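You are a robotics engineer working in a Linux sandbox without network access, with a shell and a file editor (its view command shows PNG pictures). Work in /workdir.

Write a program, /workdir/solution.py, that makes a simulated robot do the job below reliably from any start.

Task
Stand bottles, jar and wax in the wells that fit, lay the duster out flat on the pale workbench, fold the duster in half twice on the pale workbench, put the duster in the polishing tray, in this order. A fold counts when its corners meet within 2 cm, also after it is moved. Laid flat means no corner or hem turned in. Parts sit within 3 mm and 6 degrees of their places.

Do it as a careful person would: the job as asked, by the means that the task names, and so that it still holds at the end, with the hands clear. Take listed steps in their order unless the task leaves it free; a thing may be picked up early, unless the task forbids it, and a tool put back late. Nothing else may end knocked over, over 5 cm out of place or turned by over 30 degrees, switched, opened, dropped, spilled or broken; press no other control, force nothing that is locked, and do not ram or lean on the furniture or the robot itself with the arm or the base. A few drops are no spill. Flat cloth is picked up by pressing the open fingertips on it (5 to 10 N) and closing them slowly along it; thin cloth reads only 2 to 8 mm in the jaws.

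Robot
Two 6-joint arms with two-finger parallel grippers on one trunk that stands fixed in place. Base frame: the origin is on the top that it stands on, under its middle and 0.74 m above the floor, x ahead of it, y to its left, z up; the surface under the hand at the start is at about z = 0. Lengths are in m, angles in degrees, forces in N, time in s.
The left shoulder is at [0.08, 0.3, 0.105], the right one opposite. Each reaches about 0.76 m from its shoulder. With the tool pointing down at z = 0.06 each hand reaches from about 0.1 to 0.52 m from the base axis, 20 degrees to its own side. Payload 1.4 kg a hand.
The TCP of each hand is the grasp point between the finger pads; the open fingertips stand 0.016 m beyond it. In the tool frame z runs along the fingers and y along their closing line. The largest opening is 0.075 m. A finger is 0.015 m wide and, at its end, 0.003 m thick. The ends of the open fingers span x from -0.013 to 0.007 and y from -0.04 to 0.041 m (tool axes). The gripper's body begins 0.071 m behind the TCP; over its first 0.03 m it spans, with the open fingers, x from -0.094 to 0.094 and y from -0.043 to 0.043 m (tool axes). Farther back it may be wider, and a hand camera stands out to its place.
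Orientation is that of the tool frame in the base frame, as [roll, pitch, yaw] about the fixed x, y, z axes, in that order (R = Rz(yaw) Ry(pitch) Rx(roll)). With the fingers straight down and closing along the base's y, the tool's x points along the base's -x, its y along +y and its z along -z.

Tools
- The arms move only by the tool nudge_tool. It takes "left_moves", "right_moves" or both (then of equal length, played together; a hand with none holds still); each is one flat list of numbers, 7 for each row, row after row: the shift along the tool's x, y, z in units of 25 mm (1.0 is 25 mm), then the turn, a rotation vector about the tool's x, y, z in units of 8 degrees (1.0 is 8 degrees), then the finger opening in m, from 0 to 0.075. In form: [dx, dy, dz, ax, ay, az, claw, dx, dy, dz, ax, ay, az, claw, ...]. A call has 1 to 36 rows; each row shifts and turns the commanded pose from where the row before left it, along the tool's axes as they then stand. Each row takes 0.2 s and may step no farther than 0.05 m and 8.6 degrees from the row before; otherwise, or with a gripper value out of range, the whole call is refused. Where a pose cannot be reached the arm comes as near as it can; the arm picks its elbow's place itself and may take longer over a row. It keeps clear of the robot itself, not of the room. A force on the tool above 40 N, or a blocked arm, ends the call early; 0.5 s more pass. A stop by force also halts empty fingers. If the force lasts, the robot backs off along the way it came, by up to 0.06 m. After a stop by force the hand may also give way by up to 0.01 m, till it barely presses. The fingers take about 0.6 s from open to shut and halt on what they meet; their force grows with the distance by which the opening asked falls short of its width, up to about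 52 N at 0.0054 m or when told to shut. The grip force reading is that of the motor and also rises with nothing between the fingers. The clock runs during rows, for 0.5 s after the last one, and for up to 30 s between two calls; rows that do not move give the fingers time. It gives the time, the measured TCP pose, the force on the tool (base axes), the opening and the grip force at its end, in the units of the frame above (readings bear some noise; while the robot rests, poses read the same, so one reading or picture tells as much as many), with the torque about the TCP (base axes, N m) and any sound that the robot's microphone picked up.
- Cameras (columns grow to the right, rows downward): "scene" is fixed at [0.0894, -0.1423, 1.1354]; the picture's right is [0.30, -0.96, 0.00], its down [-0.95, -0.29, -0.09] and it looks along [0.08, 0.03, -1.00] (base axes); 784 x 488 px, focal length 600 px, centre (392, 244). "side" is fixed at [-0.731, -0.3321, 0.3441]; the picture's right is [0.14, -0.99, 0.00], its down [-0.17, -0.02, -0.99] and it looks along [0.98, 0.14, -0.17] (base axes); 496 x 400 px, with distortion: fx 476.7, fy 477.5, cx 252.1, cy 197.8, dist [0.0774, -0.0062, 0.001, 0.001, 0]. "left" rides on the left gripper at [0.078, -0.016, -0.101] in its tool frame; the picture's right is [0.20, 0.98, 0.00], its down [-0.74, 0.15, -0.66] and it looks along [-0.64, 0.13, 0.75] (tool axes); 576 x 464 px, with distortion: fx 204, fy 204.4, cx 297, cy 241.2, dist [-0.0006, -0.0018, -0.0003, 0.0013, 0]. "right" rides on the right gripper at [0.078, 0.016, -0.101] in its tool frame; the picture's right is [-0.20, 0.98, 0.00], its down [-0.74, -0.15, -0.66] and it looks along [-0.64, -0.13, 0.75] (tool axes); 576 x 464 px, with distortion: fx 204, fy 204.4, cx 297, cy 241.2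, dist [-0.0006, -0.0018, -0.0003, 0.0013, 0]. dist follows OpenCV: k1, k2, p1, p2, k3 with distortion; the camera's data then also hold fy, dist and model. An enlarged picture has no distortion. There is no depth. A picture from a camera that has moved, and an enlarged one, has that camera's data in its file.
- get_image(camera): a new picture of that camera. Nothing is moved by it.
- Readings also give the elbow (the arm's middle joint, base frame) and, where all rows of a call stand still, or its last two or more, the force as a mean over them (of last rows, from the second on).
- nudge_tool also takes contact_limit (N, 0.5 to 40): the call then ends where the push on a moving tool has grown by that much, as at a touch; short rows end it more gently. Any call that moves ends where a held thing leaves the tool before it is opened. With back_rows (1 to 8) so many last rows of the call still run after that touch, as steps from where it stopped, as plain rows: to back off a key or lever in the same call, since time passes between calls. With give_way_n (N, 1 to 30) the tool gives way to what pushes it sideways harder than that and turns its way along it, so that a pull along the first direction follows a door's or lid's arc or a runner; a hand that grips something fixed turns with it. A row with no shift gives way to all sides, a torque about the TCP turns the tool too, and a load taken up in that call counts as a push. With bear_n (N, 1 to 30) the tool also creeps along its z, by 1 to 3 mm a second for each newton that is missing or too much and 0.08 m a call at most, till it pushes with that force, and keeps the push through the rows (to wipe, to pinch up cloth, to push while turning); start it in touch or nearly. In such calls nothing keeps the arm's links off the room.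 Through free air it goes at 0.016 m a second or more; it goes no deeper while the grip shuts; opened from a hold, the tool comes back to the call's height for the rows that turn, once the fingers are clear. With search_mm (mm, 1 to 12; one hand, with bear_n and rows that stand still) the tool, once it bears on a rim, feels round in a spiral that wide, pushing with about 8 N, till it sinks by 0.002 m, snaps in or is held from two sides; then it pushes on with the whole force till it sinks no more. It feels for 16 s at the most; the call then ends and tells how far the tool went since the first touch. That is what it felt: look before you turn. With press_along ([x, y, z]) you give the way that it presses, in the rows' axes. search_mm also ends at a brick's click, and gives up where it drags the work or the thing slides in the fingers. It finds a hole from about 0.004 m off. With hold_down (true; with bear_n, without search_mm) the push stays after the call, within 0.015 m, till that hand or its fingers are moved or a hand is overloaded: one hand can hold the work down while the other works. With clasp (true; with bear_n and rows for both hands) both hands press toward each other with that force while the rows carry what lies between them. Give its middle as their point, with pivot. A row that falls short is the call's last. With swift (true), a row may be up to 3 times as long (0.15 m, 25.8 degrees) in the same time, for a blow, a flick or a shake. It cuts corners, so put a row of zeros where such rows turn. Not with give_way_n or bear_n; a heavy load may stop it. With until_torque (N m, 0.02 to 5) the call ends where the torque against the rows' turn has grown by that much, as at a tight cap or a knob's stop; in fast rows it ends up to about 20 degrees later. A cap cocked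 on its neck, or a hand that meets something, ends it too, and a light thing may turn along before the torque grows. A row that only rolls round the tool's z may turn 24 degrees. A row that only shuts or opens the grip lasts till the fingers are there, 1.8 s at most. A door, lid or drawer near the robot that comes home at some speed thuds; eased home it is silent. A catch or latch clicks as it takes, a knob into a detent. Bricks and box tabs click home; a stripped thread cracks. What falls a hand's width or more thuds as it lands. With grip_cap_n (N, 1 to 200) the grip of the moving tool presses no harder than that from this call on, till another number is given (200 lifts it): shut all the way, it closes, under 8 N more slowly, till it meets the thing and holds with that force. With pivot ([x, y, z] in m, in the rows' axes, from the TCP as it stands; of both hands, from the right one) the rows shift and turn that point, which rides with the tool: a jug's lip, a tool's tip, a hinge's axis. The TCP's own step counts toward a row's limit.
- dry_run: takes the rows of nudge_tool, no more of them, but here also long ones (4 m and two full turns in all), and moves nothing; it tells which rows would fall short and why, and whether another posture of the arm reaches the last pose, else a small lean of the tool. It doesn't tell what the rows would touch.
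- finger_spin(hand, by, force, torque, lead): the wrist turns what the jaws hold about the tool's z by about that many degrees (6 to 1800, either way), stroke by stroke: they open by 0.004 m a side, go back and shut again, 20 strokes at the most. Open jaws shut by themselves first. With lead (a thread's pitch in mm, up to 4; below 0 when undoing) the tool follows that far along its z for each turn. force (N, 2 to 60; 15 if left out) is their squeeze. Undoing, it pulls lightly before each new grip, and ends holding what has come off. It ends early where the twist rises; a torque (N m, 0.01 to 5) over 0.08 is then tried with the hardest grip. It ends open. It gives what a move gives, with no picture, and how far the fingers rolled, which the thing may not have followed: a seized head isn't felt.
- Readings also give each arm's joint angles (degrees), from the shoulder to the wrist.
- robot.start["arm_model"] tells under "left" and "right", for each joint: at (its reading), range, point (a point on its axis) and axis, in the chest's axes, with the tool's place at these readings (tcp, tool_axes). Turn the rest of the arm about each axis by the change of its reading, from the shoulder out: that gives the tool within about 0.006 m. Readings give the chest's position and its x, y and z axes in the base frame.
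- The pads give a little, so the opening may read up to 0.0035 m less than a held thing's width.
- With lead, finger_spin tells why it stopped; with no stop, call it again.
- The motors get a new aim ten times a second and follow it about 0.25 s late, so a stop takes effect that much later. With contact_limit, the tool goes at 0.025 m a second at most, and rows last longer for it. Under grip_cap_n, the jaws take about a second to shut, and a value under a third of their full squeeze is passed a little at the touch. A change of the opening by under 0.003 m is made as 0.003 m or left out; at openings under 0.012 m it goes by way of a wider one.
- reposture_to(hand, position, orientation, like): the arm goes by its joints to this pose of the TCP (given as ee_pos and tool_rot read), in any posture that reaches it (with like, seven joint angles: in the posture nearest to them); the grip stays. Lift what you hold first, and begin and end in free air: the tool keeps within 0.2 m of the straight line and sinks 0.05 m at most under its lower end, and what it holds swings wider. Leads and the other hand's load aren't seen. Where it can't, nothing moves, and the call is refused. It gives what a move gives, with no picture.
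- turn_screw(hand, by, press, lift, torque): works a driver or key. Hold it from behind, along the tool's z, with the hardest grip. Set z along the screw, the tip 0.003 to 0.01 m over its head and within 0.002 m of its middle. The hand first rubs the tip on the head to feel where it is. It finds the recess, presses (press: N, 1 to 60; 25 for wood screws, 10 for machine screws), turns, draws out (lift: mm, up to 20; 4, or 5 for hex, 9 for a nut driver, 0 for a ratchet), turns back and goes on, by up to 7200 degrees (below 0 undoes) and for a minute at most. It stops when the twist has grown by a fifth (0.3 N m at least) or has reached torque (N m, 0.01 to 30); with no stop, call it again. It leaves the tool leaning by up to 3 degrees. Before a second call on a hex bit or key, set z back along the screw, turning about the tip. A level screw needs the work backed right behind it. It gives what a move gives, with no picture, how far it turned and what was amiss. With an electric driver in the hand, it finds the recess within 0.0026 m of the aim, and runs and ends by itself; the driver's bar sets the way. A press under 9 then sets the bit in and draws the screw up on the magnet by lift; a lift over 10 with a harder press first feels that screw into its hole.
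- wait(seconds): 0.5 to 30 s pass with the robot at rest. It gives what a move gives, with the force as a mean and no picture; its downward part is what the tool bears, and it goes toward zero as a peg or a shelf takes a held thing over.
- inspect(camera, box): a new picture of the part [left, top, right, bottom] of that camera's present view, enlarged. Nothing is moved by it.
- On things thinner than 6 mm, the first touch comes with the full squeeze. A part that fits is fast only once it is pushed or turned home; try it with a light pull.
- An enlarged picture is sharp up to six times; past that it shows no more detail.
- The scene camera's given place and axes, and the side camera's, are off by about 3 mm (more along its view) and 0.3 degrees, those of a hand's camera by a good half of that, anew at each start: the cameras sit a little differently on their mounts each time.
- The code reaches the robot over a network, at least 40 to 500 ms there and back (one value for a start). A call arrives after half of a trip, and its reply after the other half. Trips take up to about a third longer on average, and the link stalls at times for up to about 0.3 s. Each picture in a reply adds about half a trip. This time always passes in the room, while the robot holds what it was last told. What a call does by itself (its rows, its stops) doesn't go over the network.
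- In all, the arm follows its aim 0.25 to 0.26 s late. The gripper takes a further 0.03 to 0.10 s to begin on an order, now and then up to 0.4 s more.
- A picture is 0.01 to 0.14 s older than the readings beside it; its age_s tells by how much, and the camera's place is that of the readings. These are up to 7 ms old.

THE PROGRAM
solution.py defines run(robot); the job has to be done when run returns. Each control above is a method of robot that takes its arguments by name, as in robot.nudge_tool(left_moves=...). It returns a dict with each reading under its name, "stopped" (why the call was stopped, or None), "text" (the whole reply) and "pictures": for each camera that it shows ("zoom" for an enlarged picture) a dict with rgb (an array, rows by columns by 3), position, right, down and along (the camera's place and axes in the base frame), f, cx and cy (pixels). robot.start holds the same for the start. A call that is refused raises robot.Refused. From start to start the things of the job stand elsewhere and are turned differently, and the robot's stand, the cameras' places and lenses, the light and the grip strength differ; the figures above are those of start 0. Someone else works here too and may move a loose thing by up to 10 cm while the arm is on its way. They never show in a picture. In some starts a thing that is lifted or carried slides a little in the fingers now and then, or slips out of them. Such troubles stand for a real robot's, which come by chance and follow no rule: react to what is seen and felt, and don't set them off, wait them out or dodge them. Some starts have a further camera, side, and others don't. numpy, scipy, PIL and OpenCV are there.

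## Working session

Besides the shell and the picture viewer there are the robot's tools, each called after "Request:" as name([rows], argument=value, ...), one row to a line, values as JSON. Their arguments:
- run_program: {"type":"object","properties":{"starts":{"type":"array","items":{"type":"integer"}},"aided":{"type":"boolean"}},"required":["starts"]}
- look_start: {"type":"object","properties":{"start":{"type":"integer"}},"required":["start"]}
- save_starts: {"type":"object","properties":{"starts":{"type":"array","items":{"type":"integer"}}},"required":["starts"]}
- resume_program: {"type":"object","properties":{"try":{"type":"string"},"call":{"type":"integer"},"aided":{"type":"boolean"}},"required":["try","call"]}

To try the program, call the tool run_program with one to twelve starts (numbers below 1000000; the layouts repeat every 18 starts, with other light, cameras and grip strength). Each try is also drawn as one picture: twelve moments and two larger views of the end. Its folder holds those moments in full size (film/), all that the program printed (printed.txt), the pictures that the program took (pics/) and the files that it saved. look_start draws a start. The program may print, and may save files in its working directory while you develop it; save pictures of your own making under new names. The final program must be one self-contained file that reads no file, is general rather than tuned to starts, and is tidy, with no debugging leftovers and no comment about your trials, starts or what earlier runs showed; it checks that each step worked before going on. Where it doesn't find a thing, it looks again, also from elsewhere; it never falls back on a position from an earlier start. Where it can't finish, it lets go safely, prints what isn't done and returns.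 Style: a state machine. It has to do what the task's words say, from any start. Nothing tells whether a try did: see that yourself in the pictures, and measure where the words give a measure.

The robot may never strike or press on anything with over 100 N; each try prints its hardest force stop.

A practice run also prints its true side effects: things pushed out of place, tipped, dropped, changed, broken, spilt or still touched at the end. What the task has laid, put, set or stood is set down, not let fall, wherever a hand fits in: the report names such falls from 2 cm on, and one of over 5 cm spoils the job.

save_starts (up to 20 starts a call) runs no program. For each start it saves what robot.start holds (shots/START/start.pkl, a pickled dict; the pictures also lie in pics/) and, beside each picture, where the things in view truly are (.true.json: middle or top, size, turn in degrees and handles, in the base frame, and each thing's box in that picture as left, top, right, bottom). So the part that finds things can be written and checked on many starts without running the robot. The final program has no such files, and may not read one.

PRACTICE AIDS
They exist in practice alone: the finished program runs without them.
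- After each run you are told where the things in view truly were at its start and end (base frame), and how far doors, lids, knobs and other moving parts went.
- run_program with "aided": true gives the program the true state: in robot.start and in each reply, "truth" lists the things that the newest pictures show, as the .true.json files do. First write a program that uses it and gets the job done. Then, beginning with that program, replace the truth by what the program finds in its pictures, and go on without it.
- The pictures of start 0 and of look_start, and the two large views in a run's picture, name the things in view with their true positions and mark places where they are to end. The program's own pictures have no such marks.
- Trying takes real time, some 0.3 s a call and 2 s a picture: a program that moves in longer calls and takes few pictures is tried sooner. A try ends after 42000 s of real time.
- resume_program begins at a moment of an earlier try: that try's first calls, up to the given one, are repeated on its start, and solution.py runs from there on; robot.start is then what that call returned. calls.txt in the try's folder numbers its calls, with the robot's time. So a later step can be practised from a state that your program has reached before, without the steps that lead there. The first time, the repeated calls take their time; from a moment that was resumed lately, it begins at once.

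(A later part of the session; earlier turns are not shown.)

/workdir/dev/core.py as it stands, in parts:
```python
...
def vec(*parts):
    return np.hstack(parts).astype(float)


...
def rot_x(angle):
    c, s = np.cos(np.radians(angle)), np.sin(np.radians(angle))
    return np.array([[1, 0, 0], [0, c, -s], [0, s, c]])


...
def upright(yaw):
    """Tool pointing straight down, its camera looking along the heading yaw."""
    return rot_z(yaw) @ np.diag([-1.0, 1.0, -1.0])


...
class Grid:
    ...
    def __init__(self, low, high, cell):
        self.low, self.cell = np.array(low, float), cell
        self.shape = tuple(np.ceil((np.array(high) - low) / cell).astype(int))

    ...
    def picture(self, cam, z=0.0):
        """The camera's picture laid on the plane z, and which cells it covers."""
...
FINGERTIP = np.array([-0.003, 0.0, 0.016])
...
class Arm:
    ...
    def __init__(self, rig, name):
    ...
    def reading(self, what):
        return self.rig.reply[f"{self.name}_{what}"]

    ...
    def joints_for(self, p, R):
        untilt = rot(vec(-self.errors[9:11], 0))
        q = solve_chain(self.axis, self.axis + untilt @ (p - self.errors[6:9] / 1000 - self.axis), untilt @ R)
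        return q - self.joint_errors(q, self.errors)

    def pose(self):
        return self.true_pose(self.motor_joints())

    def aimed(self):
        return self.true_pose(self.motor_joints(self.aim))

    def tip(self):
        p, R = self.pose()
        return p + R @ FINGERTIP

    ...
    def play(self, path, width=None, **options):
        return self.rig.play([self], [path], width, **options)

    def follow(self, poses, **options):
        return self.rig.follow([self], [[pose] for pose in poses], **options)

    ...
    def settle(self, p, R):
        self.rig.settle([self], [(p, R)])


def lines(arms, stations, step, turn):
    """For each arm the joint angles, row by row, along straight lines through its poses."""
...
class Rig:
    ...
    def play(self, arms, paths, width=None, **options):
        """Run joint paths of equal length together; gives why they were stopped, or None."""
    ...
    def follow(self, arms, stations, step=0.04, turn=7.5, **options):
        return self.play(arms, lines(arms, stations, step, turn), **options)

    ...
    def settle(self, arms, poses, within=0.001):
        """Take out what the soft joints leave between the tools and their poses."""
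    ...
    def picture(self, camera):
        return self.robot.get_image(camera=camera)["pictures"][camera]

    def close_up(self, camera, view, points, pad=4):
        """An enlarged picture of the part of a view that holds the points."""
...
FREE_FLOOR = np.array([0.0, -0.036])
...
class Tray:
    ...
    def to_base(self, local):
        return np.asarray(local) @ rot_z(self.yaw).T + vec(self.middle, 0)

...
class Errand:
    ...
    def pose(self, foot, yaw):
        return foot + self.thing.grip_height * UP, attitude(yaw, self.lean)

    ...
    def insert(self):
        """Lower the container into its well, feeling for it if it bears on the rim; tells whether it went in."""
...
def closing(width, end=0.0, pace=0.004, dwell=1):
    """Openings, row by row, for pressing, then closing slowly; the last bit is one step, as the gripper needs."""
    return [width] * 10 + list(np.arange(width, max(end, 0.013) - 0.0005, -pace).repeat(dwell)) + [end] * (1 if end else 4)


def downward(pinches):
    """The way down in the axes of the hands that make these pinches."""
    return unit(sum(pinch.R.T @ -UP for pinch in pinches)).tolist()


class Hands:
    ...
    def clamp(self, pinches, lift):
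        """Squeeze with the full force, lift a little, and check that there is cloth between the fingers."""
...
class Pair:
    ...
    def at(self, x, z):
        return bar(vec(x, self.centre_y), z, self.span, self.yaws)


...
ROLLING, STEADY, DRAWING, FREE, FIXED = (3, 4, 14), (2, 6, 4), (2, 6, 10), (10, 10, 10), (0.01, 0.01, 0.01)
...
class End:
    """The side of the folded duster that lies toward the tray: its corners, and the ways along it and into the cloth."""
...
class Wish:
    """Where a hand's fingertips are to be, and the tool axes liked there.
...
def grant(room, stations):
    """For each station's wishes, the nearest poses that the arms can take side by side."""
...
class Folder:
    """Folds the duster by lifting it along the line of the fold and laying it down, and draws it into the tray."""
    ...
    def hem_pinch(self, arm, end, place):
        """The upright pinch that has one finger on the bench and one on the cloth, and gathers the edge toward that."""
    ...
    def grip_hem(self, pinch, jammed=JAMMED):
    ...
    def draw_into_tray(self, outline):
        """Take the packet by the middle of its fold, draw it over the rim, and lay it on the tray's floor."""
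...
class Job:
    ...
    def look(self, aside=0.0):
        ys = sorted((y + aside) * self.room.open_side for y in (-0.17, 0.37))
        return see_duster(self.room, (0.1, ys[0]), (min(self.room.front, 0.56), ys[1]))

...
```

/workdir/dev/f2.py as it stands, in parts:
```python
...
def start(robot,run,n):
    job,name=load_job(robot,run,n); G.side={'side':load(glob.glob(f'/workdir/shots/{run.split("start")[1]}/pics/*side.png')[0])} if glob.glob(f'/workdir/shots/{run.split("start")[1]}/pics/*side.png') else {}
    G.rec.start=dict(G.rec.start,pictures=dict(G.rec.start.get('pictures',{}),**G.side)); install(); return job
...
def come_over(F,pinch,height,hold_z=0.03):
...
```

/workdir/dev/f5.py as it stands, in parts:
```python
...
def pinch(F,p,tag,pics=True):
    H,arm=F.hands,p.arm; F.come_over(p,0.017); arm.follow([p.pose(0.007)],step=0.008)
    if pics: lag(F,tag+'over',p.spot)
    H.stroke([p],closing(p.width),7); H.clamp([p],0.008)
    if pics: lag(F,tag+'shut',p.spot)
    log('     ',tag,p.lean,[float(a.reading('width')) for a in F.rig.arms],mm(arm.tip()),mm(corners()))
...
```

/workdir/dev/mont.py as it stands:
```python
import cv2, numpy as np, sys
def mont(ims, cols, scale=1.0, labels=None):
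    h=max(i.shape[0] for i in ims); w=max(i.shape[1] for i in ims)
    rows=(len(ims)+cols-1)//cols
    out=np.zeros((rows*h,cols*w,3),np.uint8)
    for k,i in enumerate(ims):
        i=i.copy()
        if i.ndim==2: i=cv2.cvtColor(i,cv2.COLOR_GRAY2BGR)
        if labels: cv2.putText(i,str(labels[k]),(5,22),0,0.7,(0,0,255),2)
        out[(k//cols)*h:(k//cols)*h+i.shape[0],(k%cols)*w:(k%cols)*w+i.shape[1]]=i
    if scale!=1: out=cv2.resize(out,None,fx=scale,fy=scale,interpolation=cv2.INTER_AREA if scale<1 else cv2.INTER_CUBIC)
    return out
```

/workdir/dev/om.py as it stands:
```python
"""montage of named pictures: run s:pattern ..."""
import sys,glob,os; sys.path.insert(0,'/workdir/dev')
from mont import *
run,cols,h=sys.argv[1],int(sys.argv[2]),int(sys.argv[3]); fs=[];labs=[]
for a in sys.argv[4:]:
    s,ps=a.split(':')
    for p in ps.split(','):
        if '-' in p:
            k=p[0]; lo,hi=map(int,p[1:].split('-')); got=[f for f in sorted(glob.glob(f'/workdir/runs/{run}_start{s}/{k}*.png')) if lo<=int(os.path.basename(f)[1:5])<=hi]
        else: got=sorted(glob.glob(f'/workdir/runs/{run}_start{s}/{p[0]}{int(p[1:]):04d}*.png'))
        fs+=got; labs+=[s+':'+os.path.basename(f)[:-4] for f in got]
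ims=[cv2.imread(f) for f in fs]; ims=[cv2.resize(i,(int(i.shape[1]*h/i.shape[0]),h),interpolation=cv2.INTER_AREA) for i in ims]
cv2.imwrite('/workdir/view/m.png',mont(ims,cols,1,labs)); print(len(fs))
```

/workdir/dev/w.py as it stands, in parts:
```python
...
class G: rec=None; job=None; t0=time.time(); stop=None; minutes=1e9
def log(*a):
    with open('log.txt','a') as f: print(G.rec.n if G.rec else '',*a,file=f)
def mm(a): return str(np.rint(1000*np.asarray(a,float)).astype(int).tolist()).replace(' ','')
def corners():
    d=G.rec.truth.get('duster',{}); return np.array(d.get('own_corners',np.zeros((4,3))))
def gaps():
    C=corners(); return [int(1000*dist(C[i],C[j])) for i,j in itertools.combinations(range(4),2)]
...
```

Request:
resume_program(try="117_start9", call=400, aided=true)

```text
start 9: the program ran to its end; ended at 848 s after 44 calls; force stops 0; side effects: none; picture: runs/126_start9/film.png
truly, at the start (base frame, m): polishing tray middle [0.243, -0.012, 0.014], turned 29.0 degrees; shellac bottle middle [0.284, 0.028, 0.054], turned 29.0 degrees; oil bottle middle [0.244, -0.119, 0.046], turned 29.0 degrees; pumice jar middle [0.323, -0.065, 0.034], turned 29.0 degrees; wax stick middle [0.201, -0.029, 0.044], turned 29.0 degrees; duster middle [0.294, 0.571, 0.017], its own corners [[0.241, 0.458, 0.001], [0.215, 0.587, 0.001], [0.411, 0.645, 0.001], [0.406, 0.59, 0.001]], 27% lying open; pale workbench top [0.16, 0.345, 0.0], turned -90.0 degrees; polishing tray top [0.26, -0.043, 0.006], turned 29.0 degrees
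truly, at the end (base frame, m): polishing tray middle [0.279, -0.295, 0.014], turned 90.0 degrees; shellac bottle middle [0.162, -0.38, 0.054], turned 61.0 degrees; oil bottle middle [0.162, -0.325, 0.046], turned 78.0 degrees; pumice jar middle [0.162, -0.265, 0.034], turned 86.0 degrees; wax stick middle [0.162, -0.205, 0.044], turned 97.0 degrees; duster middle [0.315, -0.206, 0.011], its own corners [[0.224, -0.07, 0.001], [0.25, -0.375, 0.016], [0.243, -0.379, 0.007], [0.228, -0.071, 0.001]], 46% lying open; pale workbench top [0.16, 0.345, 0.0], turned -90.0 degrees; polishing tray top [0.315, -0.295, 0.006], turned 90.0 degrees
```

```bash
cd /workdir && cut -c1-220 runs/126_start9/log.txt; python3 dev/om.py 126 4 220 9:o400-470,v420-470
```

```text
402 see [[401,170,1],[391,162,13],[399,175,3],[401,165,2]] 0.27 top 0.018 share 0.25 [175,179,175,173] stray 4 [3,3,4,1] whole 1 [17, 5, 5, 18, 15, 10]
402 push [('[308,94]', '[7,-64]', -140.90694638616483, 0)]
415 see [[206,-50,1],[225,-47,13],[209,-55,3],[206,-44,2]] 0.26 top 0.018 share 0.25 [175,171,176,180] stray 5 [5,1,2,5] whole 1 [22, 6, 6, 20, 22, 11]
415 push [('[306,28]', '[15,-20]', -4.085618848155901, 0)]
422 see [[219,-70,1],[239,-65,13],[223,-74,3],[220,-64,2]] 0.27 top 0.018 share 0.25 [175,170,175,181] stray 5 [5,1,2,4] whole 1 [23, 5, 6, 20, 21, 10]
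427     before 0.0406 [312,-62,9] [[219,-70,1],[239,-65,13],[223,-74,3],[220,-64,2]] top-bot [20,5] [23, 5, 6, 20, 21, 10]
429     w34 0.0349 [311,-59,-2] [[219,-71,1],[238,-67,13],[222,-76,3],[219,-65,2]] top-bot [19,4] [22, 6, 6, 20, 22, 11]
430    ! stopped in row 6 (right hand): the held thing left the tool; the commanded pose is now the measured one
431     w25 0.025 [309,-56,-1] [[219,-74,1],[237,-68,13],[223,-78,3],[220,-68,2]] top-bot [18,6] [22, 6, 6, 19, 20, 10]
433     w13 0.0138 [307,-54,-1] [[222,-73,1],[235,-66,13],[224,-76,3],[222,-67,2]] top-bot [13,7] [19, 4, 6, 17, 17, 9]
435     w0 0.0029 [305,-47,0] [[224,-71,1],[239,-61,18],[226,-73,5],[225,-65,2]] top-bot [15,10] [24, 4, 6, 21, 21, 8]
435   stroked [0.0029] ['[305,-47,0]']
438     clamped 0.0022 [311,-41,8] [[224,-69,1],[245,-59,18],[237,-71,8],[228,-63,3]] top-bot [21,10] [28, 14, 7, 17, 23, 13]
440   drawn [0.0749, 0.0022] ['[382,356,343]', '[319,-358,17]'] [[224,-70,1],[250,-373,20],[245,-379,7],[228,-71,1]] [304, 309, 4, 15, 303, 308]
441   laid [0.0749, 0.0022] ['[382,356,343]', '[319,-358,17]'] [[224,-70,1],[250,-373,20],[245,-379,7],[228,-71,1]] [304, 309, 4, 15, 303, 308]
443   released [0.0749, 0.0262] ['[382,356,343]', '[320,-375,84]'] [[224,-70,1],[250,-375,16],[243,-379,7],[228,-71,1]] [306, 309, 4, 12, 305, 308]
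444 [[224,-70,1],[250,-375,16],[243,-379,7],[228,-71,1]] [306, 309, 4, 12, 305, 308]
14
```

View /workdir/view/m.png

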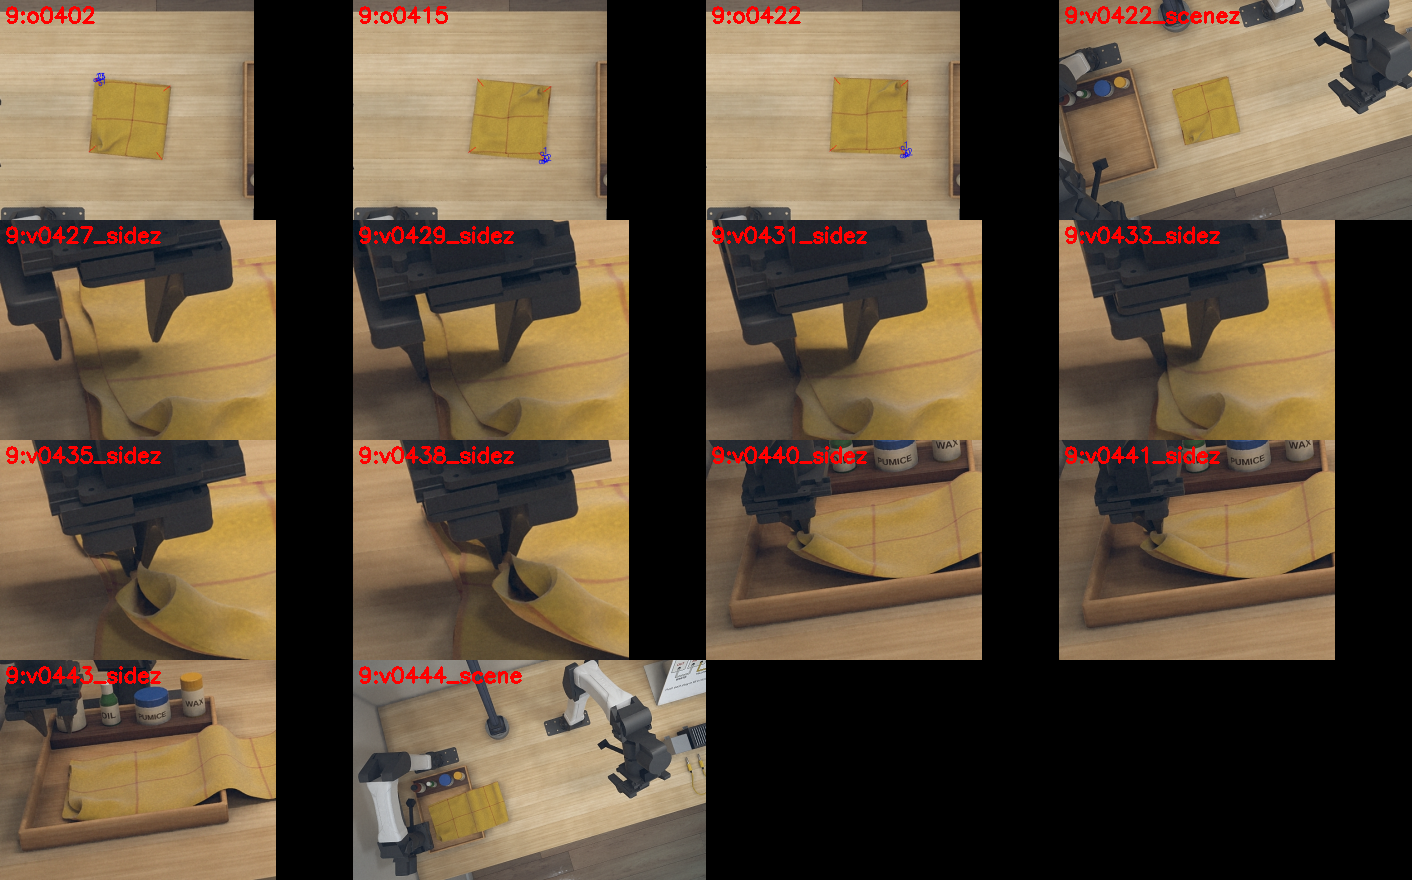

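```bash
cd /workdir && cat > dev/g2.py <<'EOF'
from w import *
import f2
def snap(F,tag,at):
    pts=np.array([vec(at[:2]+np.array([a*.02,b]),z) for a in(-1,1) for b in(-.045,.07) for z in(0,0.045)])
    F.rig.close_up('side',G.side['side'],pts); C=corners()
    log('   ',tag,float(F.far.reading('width')),mm(F.far.tip()),mm(C),'top-bot',mm((C[1]-C[0])[:2]),gaps())
def staged(F,pinch,jammed=0.012):
    arm=pinch.arm
    arm.follow([pinch.pose(0.02)], step=0.015); arm.settle(*pinch.pose(0.02)); arm.follow([pinch.pose(0.009)], step=0.008)
    ws=np.array(closing(pinch.width, pace=0.0031, dwell=2)); n=len(ws)-4
    for a,b in((0,n-12),(n-12,n-6),(n-6,n),(n,n+4)):
        w=ws[a:b]; hold(F,pinch,w); snap(F,'w%d'%(1000*w[-1]),pinch.spot)
    F.hands.clamp([pinch],0.014); snap(F,'clamped',pinch.spot)
def hold(F,pinch,w):
    arm=pinch.arm; p,R=arm.aimed(); z=(p+R@FINGERTIP)[2]
    arm.play([arm.joints_for(*pinch.pose(z,1-x/pinch.width)) for x in w],w,bear_n=8,press_along=downward([pinch]),hold_down=True)
EOF
cat > solution.py <<'EOF'
import sys; sys.path.insert(0,'/workdir/dev')
from w import *
import f2,g2
def run(robot):
    job=f2.start(robot,'117_start9',400); job.folder.__init__(job.hands); F=job.folder
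    Folder.grip_hem=g2.staged; core.HEM_DEPTH=0.047
    F.draw_into_tray(job.look())
    job.rig.picture('scene'); log(mm(corners()),gaps())
EOF
```

```text
(no output)
```

Request:
resume_program(try="117_start9", call=400, aided=true)

```text
start 9: the program ran to its end; ended at 797 s after 23 calls; force stops 0; side effects: none; picture: runs/127_start9/film.png
truly, at the start (base frame, m): polishing tray middle [0.243, -0.012, 0.014], turned 29.0 degrees; shellac bottle middle [0.284, 0.028, 0.054], turned 29.0 degrees; oil bottle middle [0.244, -0.119, 0.046], turned 29.0 degrees; pumice jar middle [0.323, -0.065, 0.034], turned 29.0 degrees; wax stick middle [0.201, -0.029, 0.044], turned 29.0 degrees; duster middle [0.294, 0.571, 0.017], its own corners [[0.241, 0.458, 0.001], [0.215, 0.587, 0.001], [0.411, 0.645, 0.001], [0.406, 0.59, 0.001]], 27% lying open; pale workbench top [0.16, 0.345, 0.0], turned -90.0 degrees; polishing tray top [0.26, -0.043, 0.006], turned 29.0 degrees
truly, at the end (base frame, m): polishing tray middle [0.279, -0.295, 0.014], turned 90.0 degrees; shellac bottle middle [0.162, -0.38, 0.054], turned 61.0 degrees; oil bottle middle [0.162, -0.325, 0.046], turned 78.0 degrees; pumice jar middle [0.162, -0.265, 0.034], turned 86.0 degrees; wax stick middle [0.162, -0.205, 0.044], turned 97.0 degrees; duster middle [0.324, -0.299, 0.01], its own corners [[0.408, -0.208, 0.007], [0.396, -0.231, 0.018], [0.406, -0.213, 0.01], [0.407, -0.213, 0.008]], 25% lying open; pale workbench top [0.16, 0.345, 0.0], turned -90.0 degrees; polishing tray top [0.315, -0.295, 0.006], turned 90.0 degrees
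```

```bash
cd /workdir && cut -c1-220 runs/127_start9/log.txt; python3 dev/om.py 127 4 220 9:v405-425
```

```text
402 see [[401,170,1],[391,162,13],[399,175,3],[401,165,2]] 0.27 top 0.018 share 0.25 [175,179,175,173] stray 4 [3,3,4,1] whole 1 [17, 5, 5, 18, 15, 10]
408     w31 0.0294 [300,34,-2] [[399,166,1],[389,157,13],[396,170,3],[399,160,2]] top-bot [-10,-9] [18, 5, 6, 17, 15, 10]
410     w21 0.0211 [300,39,-2] [[399,166,1],[389,157,13],[396,170,3],[398,160,2]] top-bot [-10,-9] [18, 5, 6, 17, 14, 10]
412     w12 0.0141 [300,44,-2] [[399,166,1],[389,158,13],[396,170,2],[399,161,2]] top-bot [-10,-8] [17, 5, 5, 17, 15, 9]
414     w0 0.0106 [301,50,-2] [[400,169,1],[390,161,13],[397,173,2],[399,164,2]] top-bot [-10,-8] [17, 5, 5, 17, 14, 9]
414   stroked [0.0106] ['[301,50,-2]']
417     clamped 0.0102 [303,53,6] [[399,175,1],[389,167,13],[396,180,2],[398,170,2]] top-bot [-10,-8] [17, 5, 5, 18, 14, 10]
419   drawn [0.0749, 0.0106] ['[385,354,344]', '[320,-357,15]'] [[408,-208,7],[396,-232,18],[406,-213,10],[407,-213,8]] [28, 6, 5, 22, 24, 2]
420   laid [0.0749, 0.0106] ['[385,354,344]', '[320,-357,15]'] [[408,-208,7],[396,-232,18],[406,-213,10],[407,-213,8]] [28, 6, 5, 22, 24, 2]
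422   released [0.0749, 0.0259] ['[385,354,344]', '[320,-376,80]'] [[408,-208,7],[396,-231,18],[406,-213,10],[407,-213,8]] [28, 6, 5, 22, 23, 2]
423 [[408,-208,7],[396,-231,18],[406,-213,10],[407,-213,8]] [28, 6, 5, 22, 23, 2]
9
```

View /workdir/view/m.png

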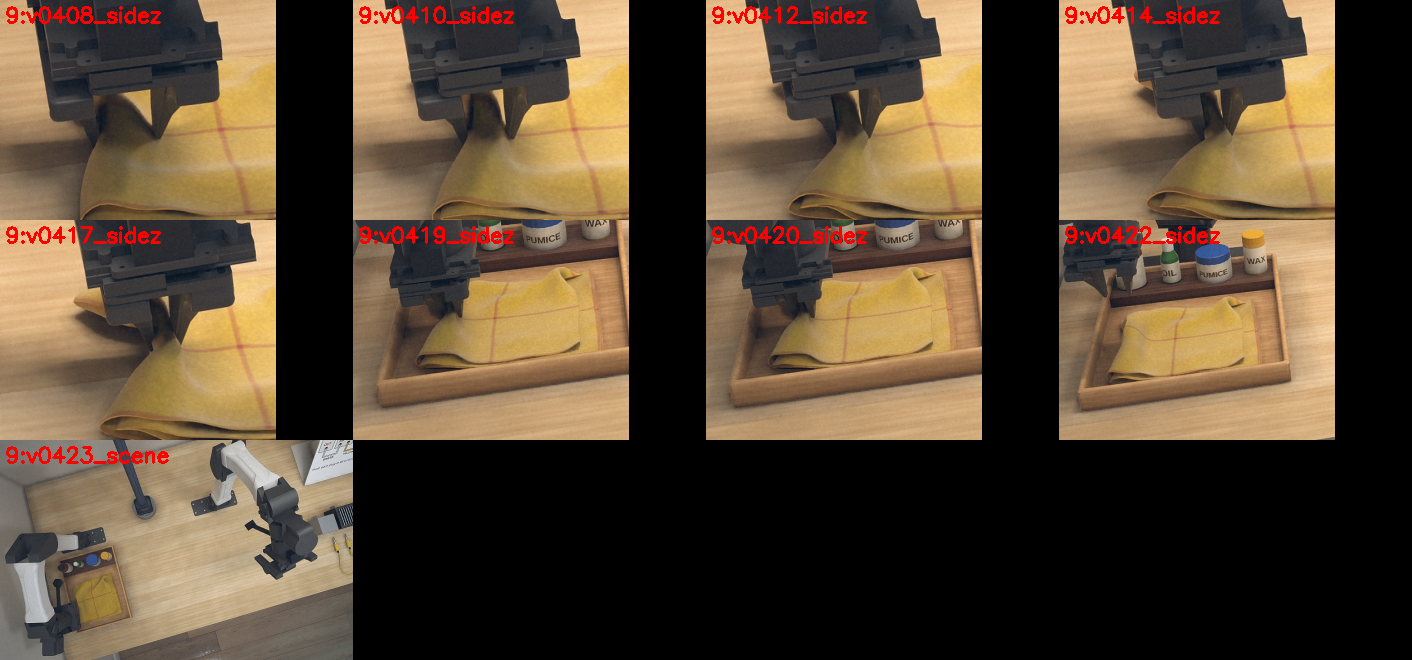

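```bash
cd /workdir && cat >> dev/g2.py <<'EOF'
def wide(F,tag):
    at=F.far.tip(); pts=np.array([vec(at[:2]+np.array([a*.09,b]),z) for a in(-1,1) for b in(-.04,.2) for z in(0,0.08)])
    F.rig.close_up('side',G.side['side'],pts); C=corners()
    log('   ',tag,float(F.far.reading('width')),mm(at),'c0',mm(C[0]),'c3,c2,c1 rel',mm(C[[3,2,1]]-C[0]),max(gaps()))
def draw(F,o,depth,stations,leave=((-0.076,0.032,0),(-0.084,0.05,0),(-0.084,0.09,0)),first=(0.035,0),at=0.5):
    core.HEM_DEPTH=depth; arm,side,fold=F.far,F.side,End(o,F.side)
    hem=F.hem_pinch(arm,fold,fold.inner+at*(fold.outer-fold.inner))
    x,y=F.room.tray.to_base(vec(FREE_FLOOR,0))[:2]*[1,side]
    course=grant(F.room,[[Wish(arm,vec(hem.end,first[0]),hem.R@rot_x(first[1]*side),0,DRAWING)]]+[[Wish(arm,vec(x,(y+run)*side,z),upright(0)@rot_x(roll*side),0.026,DRAWING)] for run,z,roll in (*stations,*leave)])
    F.come_over(hem); F.grip_hem(hem,0.02); wide(F,'gripped')
    for k,c in enumerate(course[:-3]):
        F.hands.run([arm],lines([arm],[c],0.015,7.5)); wide(F,'s%d'%k)
    F.rig.play([arm],lines([arm],course[-3:],0.006,7.5),0.026); arm.holding=False; wide(F,'released')
EOF
cat > solution.py <<'EOF'
import sys; sys.path.insert(0,'/workdir/dev')
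from w import *
import f2,g2
def run(robot):
    job=f2.start(robot,'117_start9',400); job.folder.__init__(job.hands); F=job.folder
    g2.draw(F,job.look(),0.047,[(0.27,0.035,0),(0.2,0.04,0),(0.15,0.05,0),(0.09,0.05,0),(0.03,0.05,0),(-0.02,0.04,0),(-0.045,0.02,0)])
EOF
```

```text
(no output)
```

Request:
resume_program(try="117_start9", call=400, aided=true)

```text
start 9: the program ran to its end; ended at 802 s after 31 calls; force stops 0; side effects: none; picture: runs/128_start9/film.png
truly, at the start (base frame, m): polishing tray middle [0.243, -0.012, 0.014], turned 29.0 degrees; shellac bottle middle [0.284, 0.028, 0.054], turned 29.0 degrees; oil bottle middle [0.244, -0.119, 0.046], turned 29.0 degrees; pumice jar middle [0.323, -0.065, 0.034], turned 29.0 degrees; wax stick middle [0.201, -0.029, 0.044], turned 29.0 degrees; duster middle [0.294, 0.571, 0.017], its own corners [[0.241, 0.458, 0.001], [0.215, 0.587, 0.001], [0.411, 0.645, 0.001], [0.406, 0.59, 0.001]], 27% lying open; pale workbench top [0.16, 0.345, 0.0], turned -90.0 degrees; polishing tray top [0.26, -0.043, 0.006], turned 29.0 degrees
truly, at the end (base frame, m): polishing tray middle [0.279, -0.295, 0.014], turned 90.0 degrees; shellac bottle middle [0.162, -0.38, 0.054], turned 61.0 degrees; oil bottle middle [0.162, -0.325, 0.046], turned 78.0 degrees; pumice jar middle [0.162, -0.265, 0.034], turned 86.0 degrees; wax stick middle [0.162, -0.205, 0.044], turned 97.0 degrees; duster middle [0.32, -0.28, 0.011], its own corners [[0.398, -0.183, 0.021], [0.39, -0.211, 0.018], [0.397, -0.192, 0.013], [0.397, -0.195, 0.01]], 25% lying open; pale workbench top [0.16, 0.345, 0.0], turned -90.0 degrees; polishing tray top [0.315, -0.295, 0.006], turned 90.0 degrees
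```

```bash
cd /workdir && R=$(ls -d runs/*_start9 | tail -1 | sed 's/.*\///;s/_.*//') && echo $R && cut -c1-200 runs/${R}_start9/log.txt; python3 dev/om.py $R 4 190 9:v405-435
```

```text
128
402 see [[401,170,1],[391,162,13],[399,175,3],[401,165,2]] 0.27 top 0.018 share 0.25 [175,179,175,173] stray 4 [3,3,4,1] whole 1 [17, 5, 5, 18, 15, 10]
409   stroked [0.0032] ['[303,52,-2]']
412   hem [0.0749, 0.0029] ['[385,356,344]', '[304,53,6]'] [[400,178,1],[389,167,13],[397,182,3],[399,173,2]] [19, 5, 5, 19, 16, 9]
413     gripped 0.0029 [304,53,6] c0 [400,178,1] c3,c2,c1 rel [[-1,-5,1],[-3,4,2],[-11,-11,12]] 19
415     s0 0.0029 [305,54,29] c0 [400,176,1] c3,c2,c1 rel [[-1,-5,1],[-3,4,2],[-12,-12,12]] 20
417     s1 0.0029 [320,-21,29] c0 [398,113,1] c3,c2,c1 rel [[0,-5,1],[-4,3,2],[-11,-14,12]] 21
419     s2 0.0029 [320,-92,33] c0 [400,39,1] c3,c2,c1 rel [[0,-5,1],[-3,4,2],[-11,-13,12]] 21
421     s3 0.0029 [321,-141,44] c0 [402,-17,1] c3,c2,c1 rel [[-1,-5,1],[-4,4,2],[-11,-13,12]] 20
423     s4 0.0029 [320,-202,44] c0 [392,-59,1] c3,c2,c1 rel [[1,-10,1],[-1,-5,3],[-7,-23,11]] 26
425     s5 0.0029 [321,-262,43] c0 [402,-121,1] c3,c2,c1 rel [[-2,-15,4],[-2,-12,3],[-9,-21,24]] 33
427     s6 0.0029 [322,-312,36] c0 [400,-181,36] c3,c2,c1 rel [[-1,-5,-17],[-1,-4,-11],[-7,-18,-14]] 23
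429     s7 0.0029 [320,-337,15] c0 [398,-183,22] c3,c2,c1 rel [[-1,-12,-12],[-1,-9,-9],[-7,-28,-3]] 29
431     released 0.0259 [322,-375,84] c0 [398,-183,21] c3,c2,c1 rel [[-1,-12,-11],[-1,-9,-8],[-8,-28,-3]] 29
11
```

View /workdir/view/m.png

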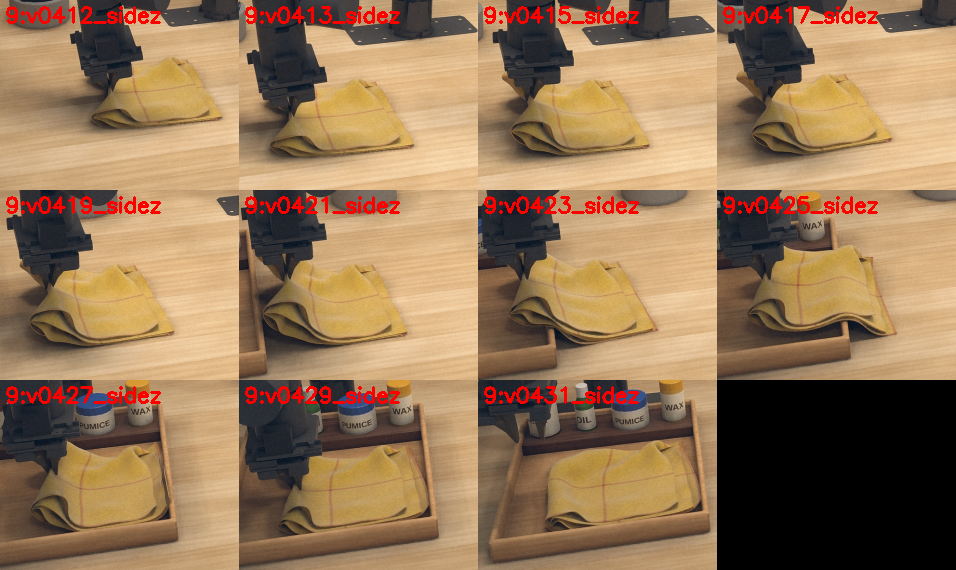

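```bash
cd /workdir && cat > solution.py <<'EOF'
import sys; sys.path.insert(0,'/workdir/dev')
from w import *
import f2,g2
def run(robot):
    job=f2.start(robot,'117_start9',400); job.folder.__init__(job.hands); F=job.folder
    g2.draw(F,job.look(),0.047,[(0.27,0.09,0),(0.2,0.135,0),(0.1,0.14,0),(0.04,0.13,0),(-0.01,0.09,0),(-0.038,0.05,0),(-0.05,0.018,0)],leave=((-0.062,0.026,0),(-0.072,0.05,0),(-0.072,0.09,0)))
EOF
```

```text
(no output)
```

Request:
resume_program(try="117_start9", call=400, aided=true)

```text
start 9: the program ran to its end; ended at 802 s after 30 calls; force stops 0; side effects: none; picture: runs/129_start9/film.png
truly, at the start (base frame, m): polishing tray middle [0.243, -0.012, 0.014], turned 29.0 degrees; shellac bottle middle [0.284, 0.028, 0.054], turned 29.0 degrees; oil bottle middle [0.244, -0.119, 0.046], turned 29.0 degrees; pumice jar middle [0.323, -0.065, 0.034], turned 29.0 degrees; wax stick middle [0.201, -0.029, 0.044], turned 29.0 degrees; duster middle [0.294, 0.571, 0.017], its own corners [[0.241, 0.458, 0.001], [0.215, 0.587, 0.001], [0.411, 0.645, 0.001], [0.406, 0.59, 0.001]], 27% lying open; pale workbench top [0.16, 0.345, 0.0], turned -90.0 degrees; polishing tray top [0.26, -0.043, 0.006], turned 29.0 degrees
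truly, at the end (base frame, m): polishing tray middle [0.279, -0.295, 0.014], turned 90.0 degrees; shellac bottle middle [0.162, -0.38, 0.054], turned 61.0 degrees; oil bottle middle [0.162, -0.325, 0.046], turned 78.0 degrees; pumice jar middle [0.162, -0.265, 0.034], turned 86.0 degrees; wax stick middle [0.162, -0.205, 0.044], turned 97.0 degrees; duster middle [0.323, -0.281, 0.01], its own corners [[0.408, -0.188, 0.007], [0.4, -0.216, 0.018], [0.407, -0.196, 0.01], [0.408, -0.198, 0.008]], 26% lying open; pale workbench top [0.16, 0.345, 0.0], turned -90.0 degrees; polishing tray top [0.315, -0.295, 0.006], turned 90.0 degrees
```

```bash
cd /workdir && R=$(ls -d runs/*_start9 | tail -1 | sed 's/.*\///;s/_.*//') && echo $R && cut -c1-200 runs/${R}_start9/log.txt; python3 dev/om.py $R 4 190 9:v413-435
```

```text
129
402 see [[401,170,1],[391,162,13],[399,175,3],[401,165,2]] 0.27 top 0.018 share 0.25 [175,179,175,173] stray 4 [3,4,4,1] whole 1 [17, 5, 5, 18, 15, 10]
408   stroked [0.0122] ['[302,51,-2]']
411   hem [0.0749, 0.0122] ['[386,355,345]', '[304,53,6]'] [[402,181,1],[392,170,13],[399,185,3],[401,176,2]] [19, 5, 5, 19, 15, 9]
412     gripped 0.0122 [304,53,6] c0 [402,181,1] c3,c2,c1 rel [[-1,-5,1],[-3,4,2],[-10,-11,12]] 19
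414     s0 0.0122 [305,54,30] c0 [402,182,1] c3,c2,c1 rel [[-1,-6,1],[-3,2,2],[-11,-15,11]] 21
416     s1 0.0122 [322,-21,82] c0 [406,86,1] c3,c2,c1 rel [[-1,-6,1],[-3,-1,3],[-9,-19,11]] 23
418     s2 0.0122 [322,-92,128] c0 [415,-43,1] c3,c2,c1 rel [[-1,-6,5],[-2,-3,2],[-11,-8,19]] 23
420     s3 0.0122 [321,-191,132] c0 [413,-148,1] c3,c2,c1 rel [[-3,-6,6],[-3,-2,3],[-12,-8,22]] 26
422     s4 0.0122 [321,-251,121] c0 [411,-156,9] c3,c2,c1 rel [[-2,-4,10],[-2,-2,10],[-9,-14,27]] 31
424     s5 0.0122 [321,-301,82] c0 [409,-189,7] c3,c2,c1 rel [[-1,-10,1],[-1,-9,3],[-8,-28,11]] 31
426     s6 0.0122 [321,-328,42] c0 [409,-189,7] c3,c2,c1 rel [[-1,-10,1],[-1,-9,3],[-8,-28,11]] 31
428     s7 0.0122 [321,-340,10] c0 [408,-189,7] c3,c2,c1 rel [[0,-9,1],[-1,-7,3],[-7,-27,11]] 29
430     released 0.0262 [322,-363,79] c0 [408,-188,7] c3,c2,c1 rel [[0,-10,1],[-1,-8,3],[-8,-28,11]] 31
9
```

View /workdir/view/m.png

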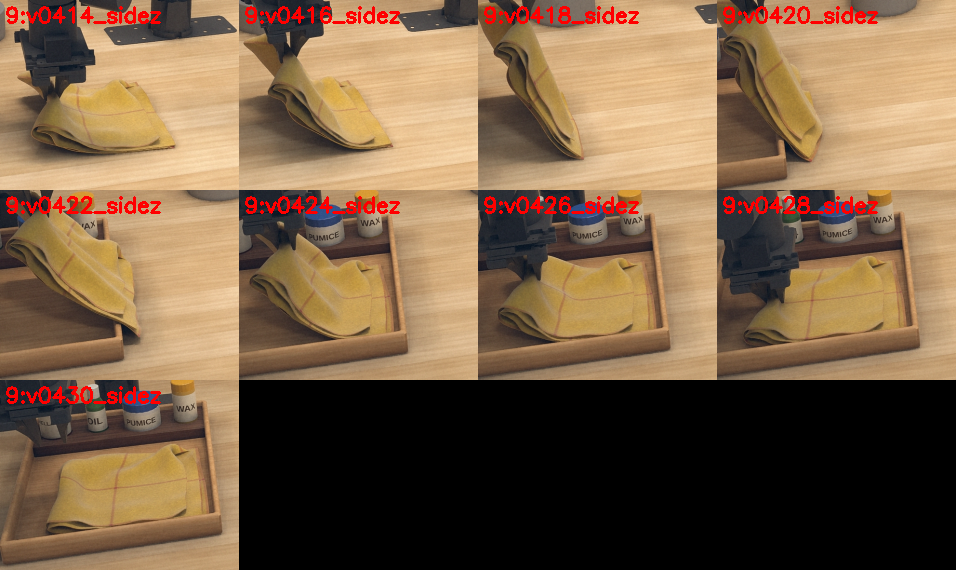

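```bash
cd /workdir && cat > solution.py <<'EOF'
import sys; sys.path.insert(0,'/workdir/dev')
from w import *
import f2,g2
def run(robot):
    job=f2.start(robot,'117_start9',400); job.folder.__init__(job.hands); F=job.folder
    g2.draw(F,job.look(),0.047,[(0.33,0.1,0),(0.3,0.17,0),(0.25,0.21,0),(0.07,0.21,0),(0.06,0.165,0),(0.03,0.13,0),(-0.015,0.09,0),(-0.045,0.05,0),(-0.055,0.018,0)],leave=((-0.066,0.026,0),(-0.076,0.05,0),(-0.076,0.09,0)))
EOF
sed -i 's/for z in(0,0.08)\])/for z in(0,max(0.08,at[2]))])/' dev/g2.py
```

```text
(no output)
```

Request:
resume_program(try="117_start9", call=400, aided=true)

```text
start 9: the program ran to its end; ended at 807 s after 35 calls; force stops 0; side effects: none; picture: runs/130_start9/film.png
truly, at the start (base frame, m): polishing tray middle [0.243, -0.012, 0.014], turned 29.0 degrees; shellac bottle middle [0.284, 0.028, 0.054], turned 29.0 degrees; oil bottle middle [0.244, -0.119, 0.046], turned 29.0 degrees; pumice jar middle [0.323, -0.065, 0.034], turned 29.0 degrees; wax stick middle [0.201, -0.029, 0.044], turned 29.0 degrees; duster middle [0.294, 0.571, 0.017], its own corners [[0.241, 0.458, 0.001], [0.215, 0.587, 0.001], [0.411, 0.645, 0.001], [0.406, 0.59, 0.001]], 27% lying open; pale workbench top [0.16, 0.345, 0.0], turned -90.0 degrees; polishing tray top [0.26, -0.043, 0.006], turned 29.0 degrees
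truly, at the end (base frame, m): polishing tray middle [0.279, -0.295, 0.014], turned 90.0 degrees; shellac bottle middle [0.162, -0.38, 0.054], turned 61.0 degrees; oil bottle middle [0.162, -0.325, 0.046], turned 78.0 degrees; pumice jar middle [0.162, -0.265, 0.034], turned 86.0 degrees; wax stick middle [0.162, -0.205, 0.044], turned 97.0 degrees; duster middle [0.32, -0.307, 0.017], its own corners [[0.378, -0.22, 0.007], [0.374, -0.218, 0.015], [0.392, -0.21, 0.007], [0.37, -0.214, 0.007]], 22% lying open; pale workbench top [0.16, 0.345, 0.0], turned -90.0 degrees; polishing tray top [0.315, -0.295, 0.006], turned 90.0 degrees
```

```bash
cd /workdir && R=$(ls -d runs/*_start9 | tail -1 | sed 's/.*\///;s/_.*//') && echo $R && cut -c1-200 runs/${R}_start9/log.txt; python3 dev/om.py $R 5 190 9:v415-440
```

```text
130
402 see [[401,170,1],[391,162,13],[399,175,3],[401,165,2]] 0.27 top 0.018 share 0.25 [175,179,175,173] stray 4 [3,3,4,1] whole 1 [17, 5, 5, 18, 15, 10]
409   stroked [0.0086] ['[301,51,-2]']
412   hem [0.0749, 0.0086] ['[385,356,344]', '[304,53,6]'] [[400,181,1],[389,170,13],[397,185,3],[399,175,2]] [19, 5, 6, 19, 15, 10]
413     gripped 0.0086 [304,53,6] c0 [400,181,1] c3,c2,c1 rel [[-1,-6,1],[-3,4,2],[-11,-11,12]] 19
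415     s0 0.0042 [304,53,29] c0 [400,176,1] c3,c2,c1 rel [[-1,-9,1],[-2,-3,3],[-11,-18,12]] 24
417     s1 0.0042 [320,37,92] c0 [399,136,1] c3,c2,c1 rel [[2,-15,0],[0,-9,2],[-6,-22,10]] 24
419     s2 0.0038 [321,7,161] c0 [384,31,1] c3,c2,c1 rel [[-3,6,19],[13,3,25],[-7,23,41]] 47
421     s3 0.0038 [323,-43,201] c0 [383,-19,39] c3,c2,c1 rel [[2,5,24],[16,-1,29],[-2,23,46]] 51
423     s4 0.0038 [322,-223,203] c0 [399,-204,52] c3,c2,c1 rel [[-5,5,21],[4,-5,26],[-12,31,44]] 55
425     s5 0.0038 [321,-232,158] c0 [389,-220,7] c3,c2,c1 rel [[-4,6,13],[7,-2,18],[-12,29,33]] 45
427     s6 0.0038 [322,-261,123] c0 [385,-224,7] c3,c2,c1 rel [[-6,9,0],[9,11,0],[-18,29,2]] 34
429     s7 0.0038 [321,-306,83] c0 [378,-221,7] c3,c2,c1 rel [[-4,8,0],[10,21,0],[-14,29,4]] 32
431     s8 0.0038 [321,-335,42] c0 [375,-219,7] c3,c2,c1 rel [[-5,7,0],[15,13,0],[-5,14,11]] 22
433     s9 0.0042 [316,-344,13] c0 [377,-220,7] c3,c2,c1 rel [[-8,6,0],[14,10,0],[-8,8,9]] 23
435     released 0.0262 [322,-367,80] c0 [378,-220,7] c3,c2,c1 rel [[-8,6,0],[14,10,0],[-4,2,8]] 22
11
```

View /workdir/view/m.png

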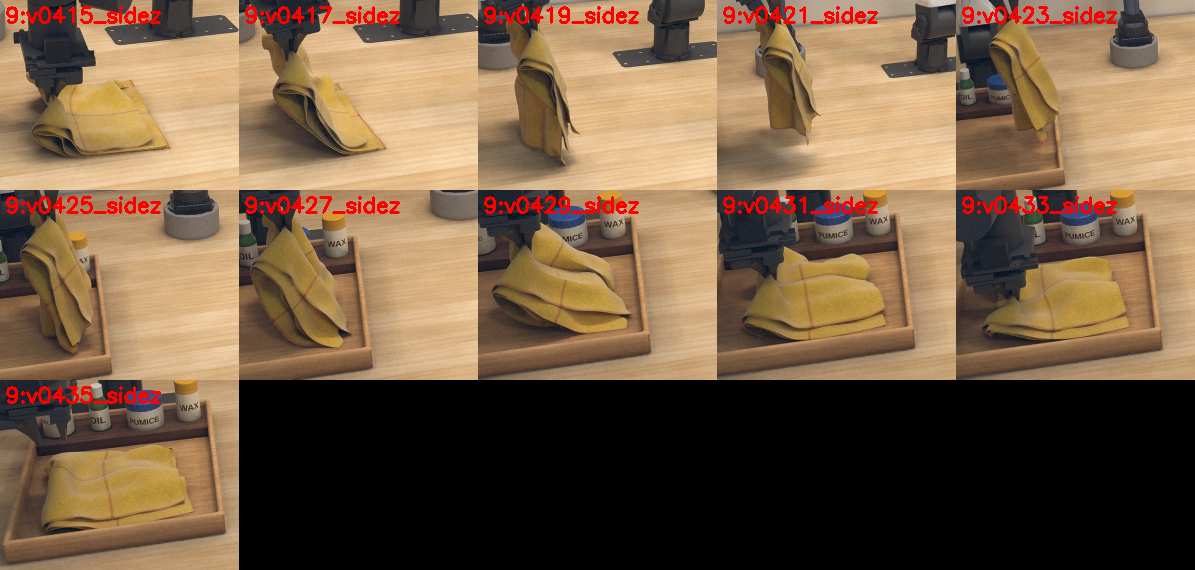

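```bash
cd /workdir && cat > solution.py <<'EOF'
import sys; sys.path.insert(0,'/workdir/dev')
from w import *
import f2,g2
def run(robot):
    job=f2.start(robot,'117_start9',400); job.folder.__init__(job.hands); F=job.folder
    g2.draw(F,job.look(),0.022,[(0.17,0.07,0),(0.09,0.075,0),(0.03,0.065,0),(-0.035,0.05,0),(-0.074,0.02,0)],leave=((-0.082,0.03,0),(-0.088,0.05,0),(-0.088,0.09,0)))
EOF
cat > dev/last.sh <<'EOF'
#!/bin/bash
cd /workdir; R=$(ls -d runs/*_start* | tail -1 | sed 's/.*\///;s/_.*//'); S=$(ls -d runs/${R}_start* | tail -1 | sed 's/.*start//'); echo $R $(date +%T); cut -c1-${1:-200} runs/${R}_start$S/log.txt | grep -v ' hem \| stroked'; [ -n "$2" ] && python3 dev/om.py $R ${3:-4} ${4:-190} $S:$2
EOF
chmod +x dev/last.sh
```

```text
(no output)
```

Request:
resume_program(try="117_start9", call=400, aided=true)

```text
start 9: the program ran to its end; ended at 796 s after 26 calls; force stops 0; side effects: none; picture: runs/131_start9/film.png
truly, at the start (base frame, m): polishing tray middle [0.243, -0.012, 0.014], turned 29.0 degrees; shellac bottle middle [0.284, 0.028, 0.054], turned 29.0 degrees; oil bottle middle [0.244, -0.119, 0.046], turned 29.0 degrees; pumice jar middle [0.323, -0.065, 0.034], turned 29.0 degrees; wax stick middle [0.201, -0.029, 0.044], turned 29.0 degrees; duster middle [0.294, 0.571, 0.017], its own corners [[0.241, 0.458, 0.001], [0.215, 0.587, 0.001], [0.411, 0.645, 0.001], [0.406, 0.59, 0.001]], 27% lying open; pale workbench top [0.16, 0.345, 0.0], turned -90.0 degrees; polishing tray top [0.26, -0.043, 0.006], turned 29.0 degrees
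truly, at the end (base frame, m): polishing tray middle [0.279, -0.295, 0.014], turned 90.0 degrees; shellac bottle middle [0.162, -0.38, 0.054], turned 61.0 degrees; oil bottle middle [0.162, -0.325, 0.046], turned 78.0 degrees; pumice jar middle [0.162, -0.265, 0.034], turned 86.0 degrees; wax stick middle [0.162, -0.205, 0.044], turned 97.0 degrees; duster middle [0.315, -0.286, 0.009], its own corners [[0.399, -0.195, 0.007], [0.387, -0.225, 0.018], [0.391, -0.19, 0.01], [0.398, -0.197, 0.008]], 26% lying open; pale workbench top [0.16, 0.345, 0.0], turned -90.0 degrees; polishing tray top [0.315, -0.295, 0.006], turned 90.0 degrees
```

```bash
cd /workdir && dev/last.sh 160 v405-440; sed -i 's/,0.022,\[/,0.040,[/; s/(-0.074,0.02,0)/(-0.058,0.02,0)/; s/(-0.082,0.03,0),(-0.088,0.05,0),(-0.088,0.09,0)/(-0.068,0.03,0),(-0.078,0.05,0),(-0.078,0.09,0)/' solution.py
```

```text
131 10:49:01
402 see [[401,170,1],[391,162,13],[399,175,3],[401,165,2]] 0.27 top 0.018 share 0.25 [175,179,175,173] stray 4 [3,4,4,1] whole 1 [17, 5, 5, 18, 15, 10]
407    ! stopped in row 22 (right hand): the held thing left the tool; the commanded pose is now the measured one
412     gripped 0.0016 [301,26,5] c0 [402,173,1] c3,c2,c1 rel [[-1,-5,1],[-5,5,3],[-17,-19,11]] 28
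414     s0 0.0016 [303,28,31] c0 [402,172,1] c3,c2,c1 rel [[-1,-5,1],[-5,5,3],[-17,-20,11]] 28
416     s1 0.0016 [321,-121,64] c0 [395,18,1] c3,c2,c1 rel [[-1,-5,1],[-7,4,3],[-15,-23,11]] 29
418     s2 0.0016 [320,-202,70] c0 [391,-59,1] c3,c2,c1 rel [[0,-5,1],[-6,5,2],[-12,-26,11]] 32
420     s3 0.0016 [320,-263,61] c0 [395,-110,1] c3,c2,c1 rel [[-1,-5,1],[-8,5,1],[-13,-23,14]] 31
422     s4 0.0016 [320,-328,46] c0 [403,-183,20] c3,c2,c1 rel [[-2,-1,0],[-9,2,11],[-13,-24,-1]] 28
424     s5 0.0016 [320,-367,17] c0 [399,-195,7] c3,c2,c1 rel [[-1,-2,1],[-8,5,3],[-12,-31,11]] 37
426     released 0.0256 [320,-380,84] c0 [399,-195,7] c3,c2,c1 rel [[-1,-2,1],[-8,5,3],[-12,-30,11]] 36
9
```

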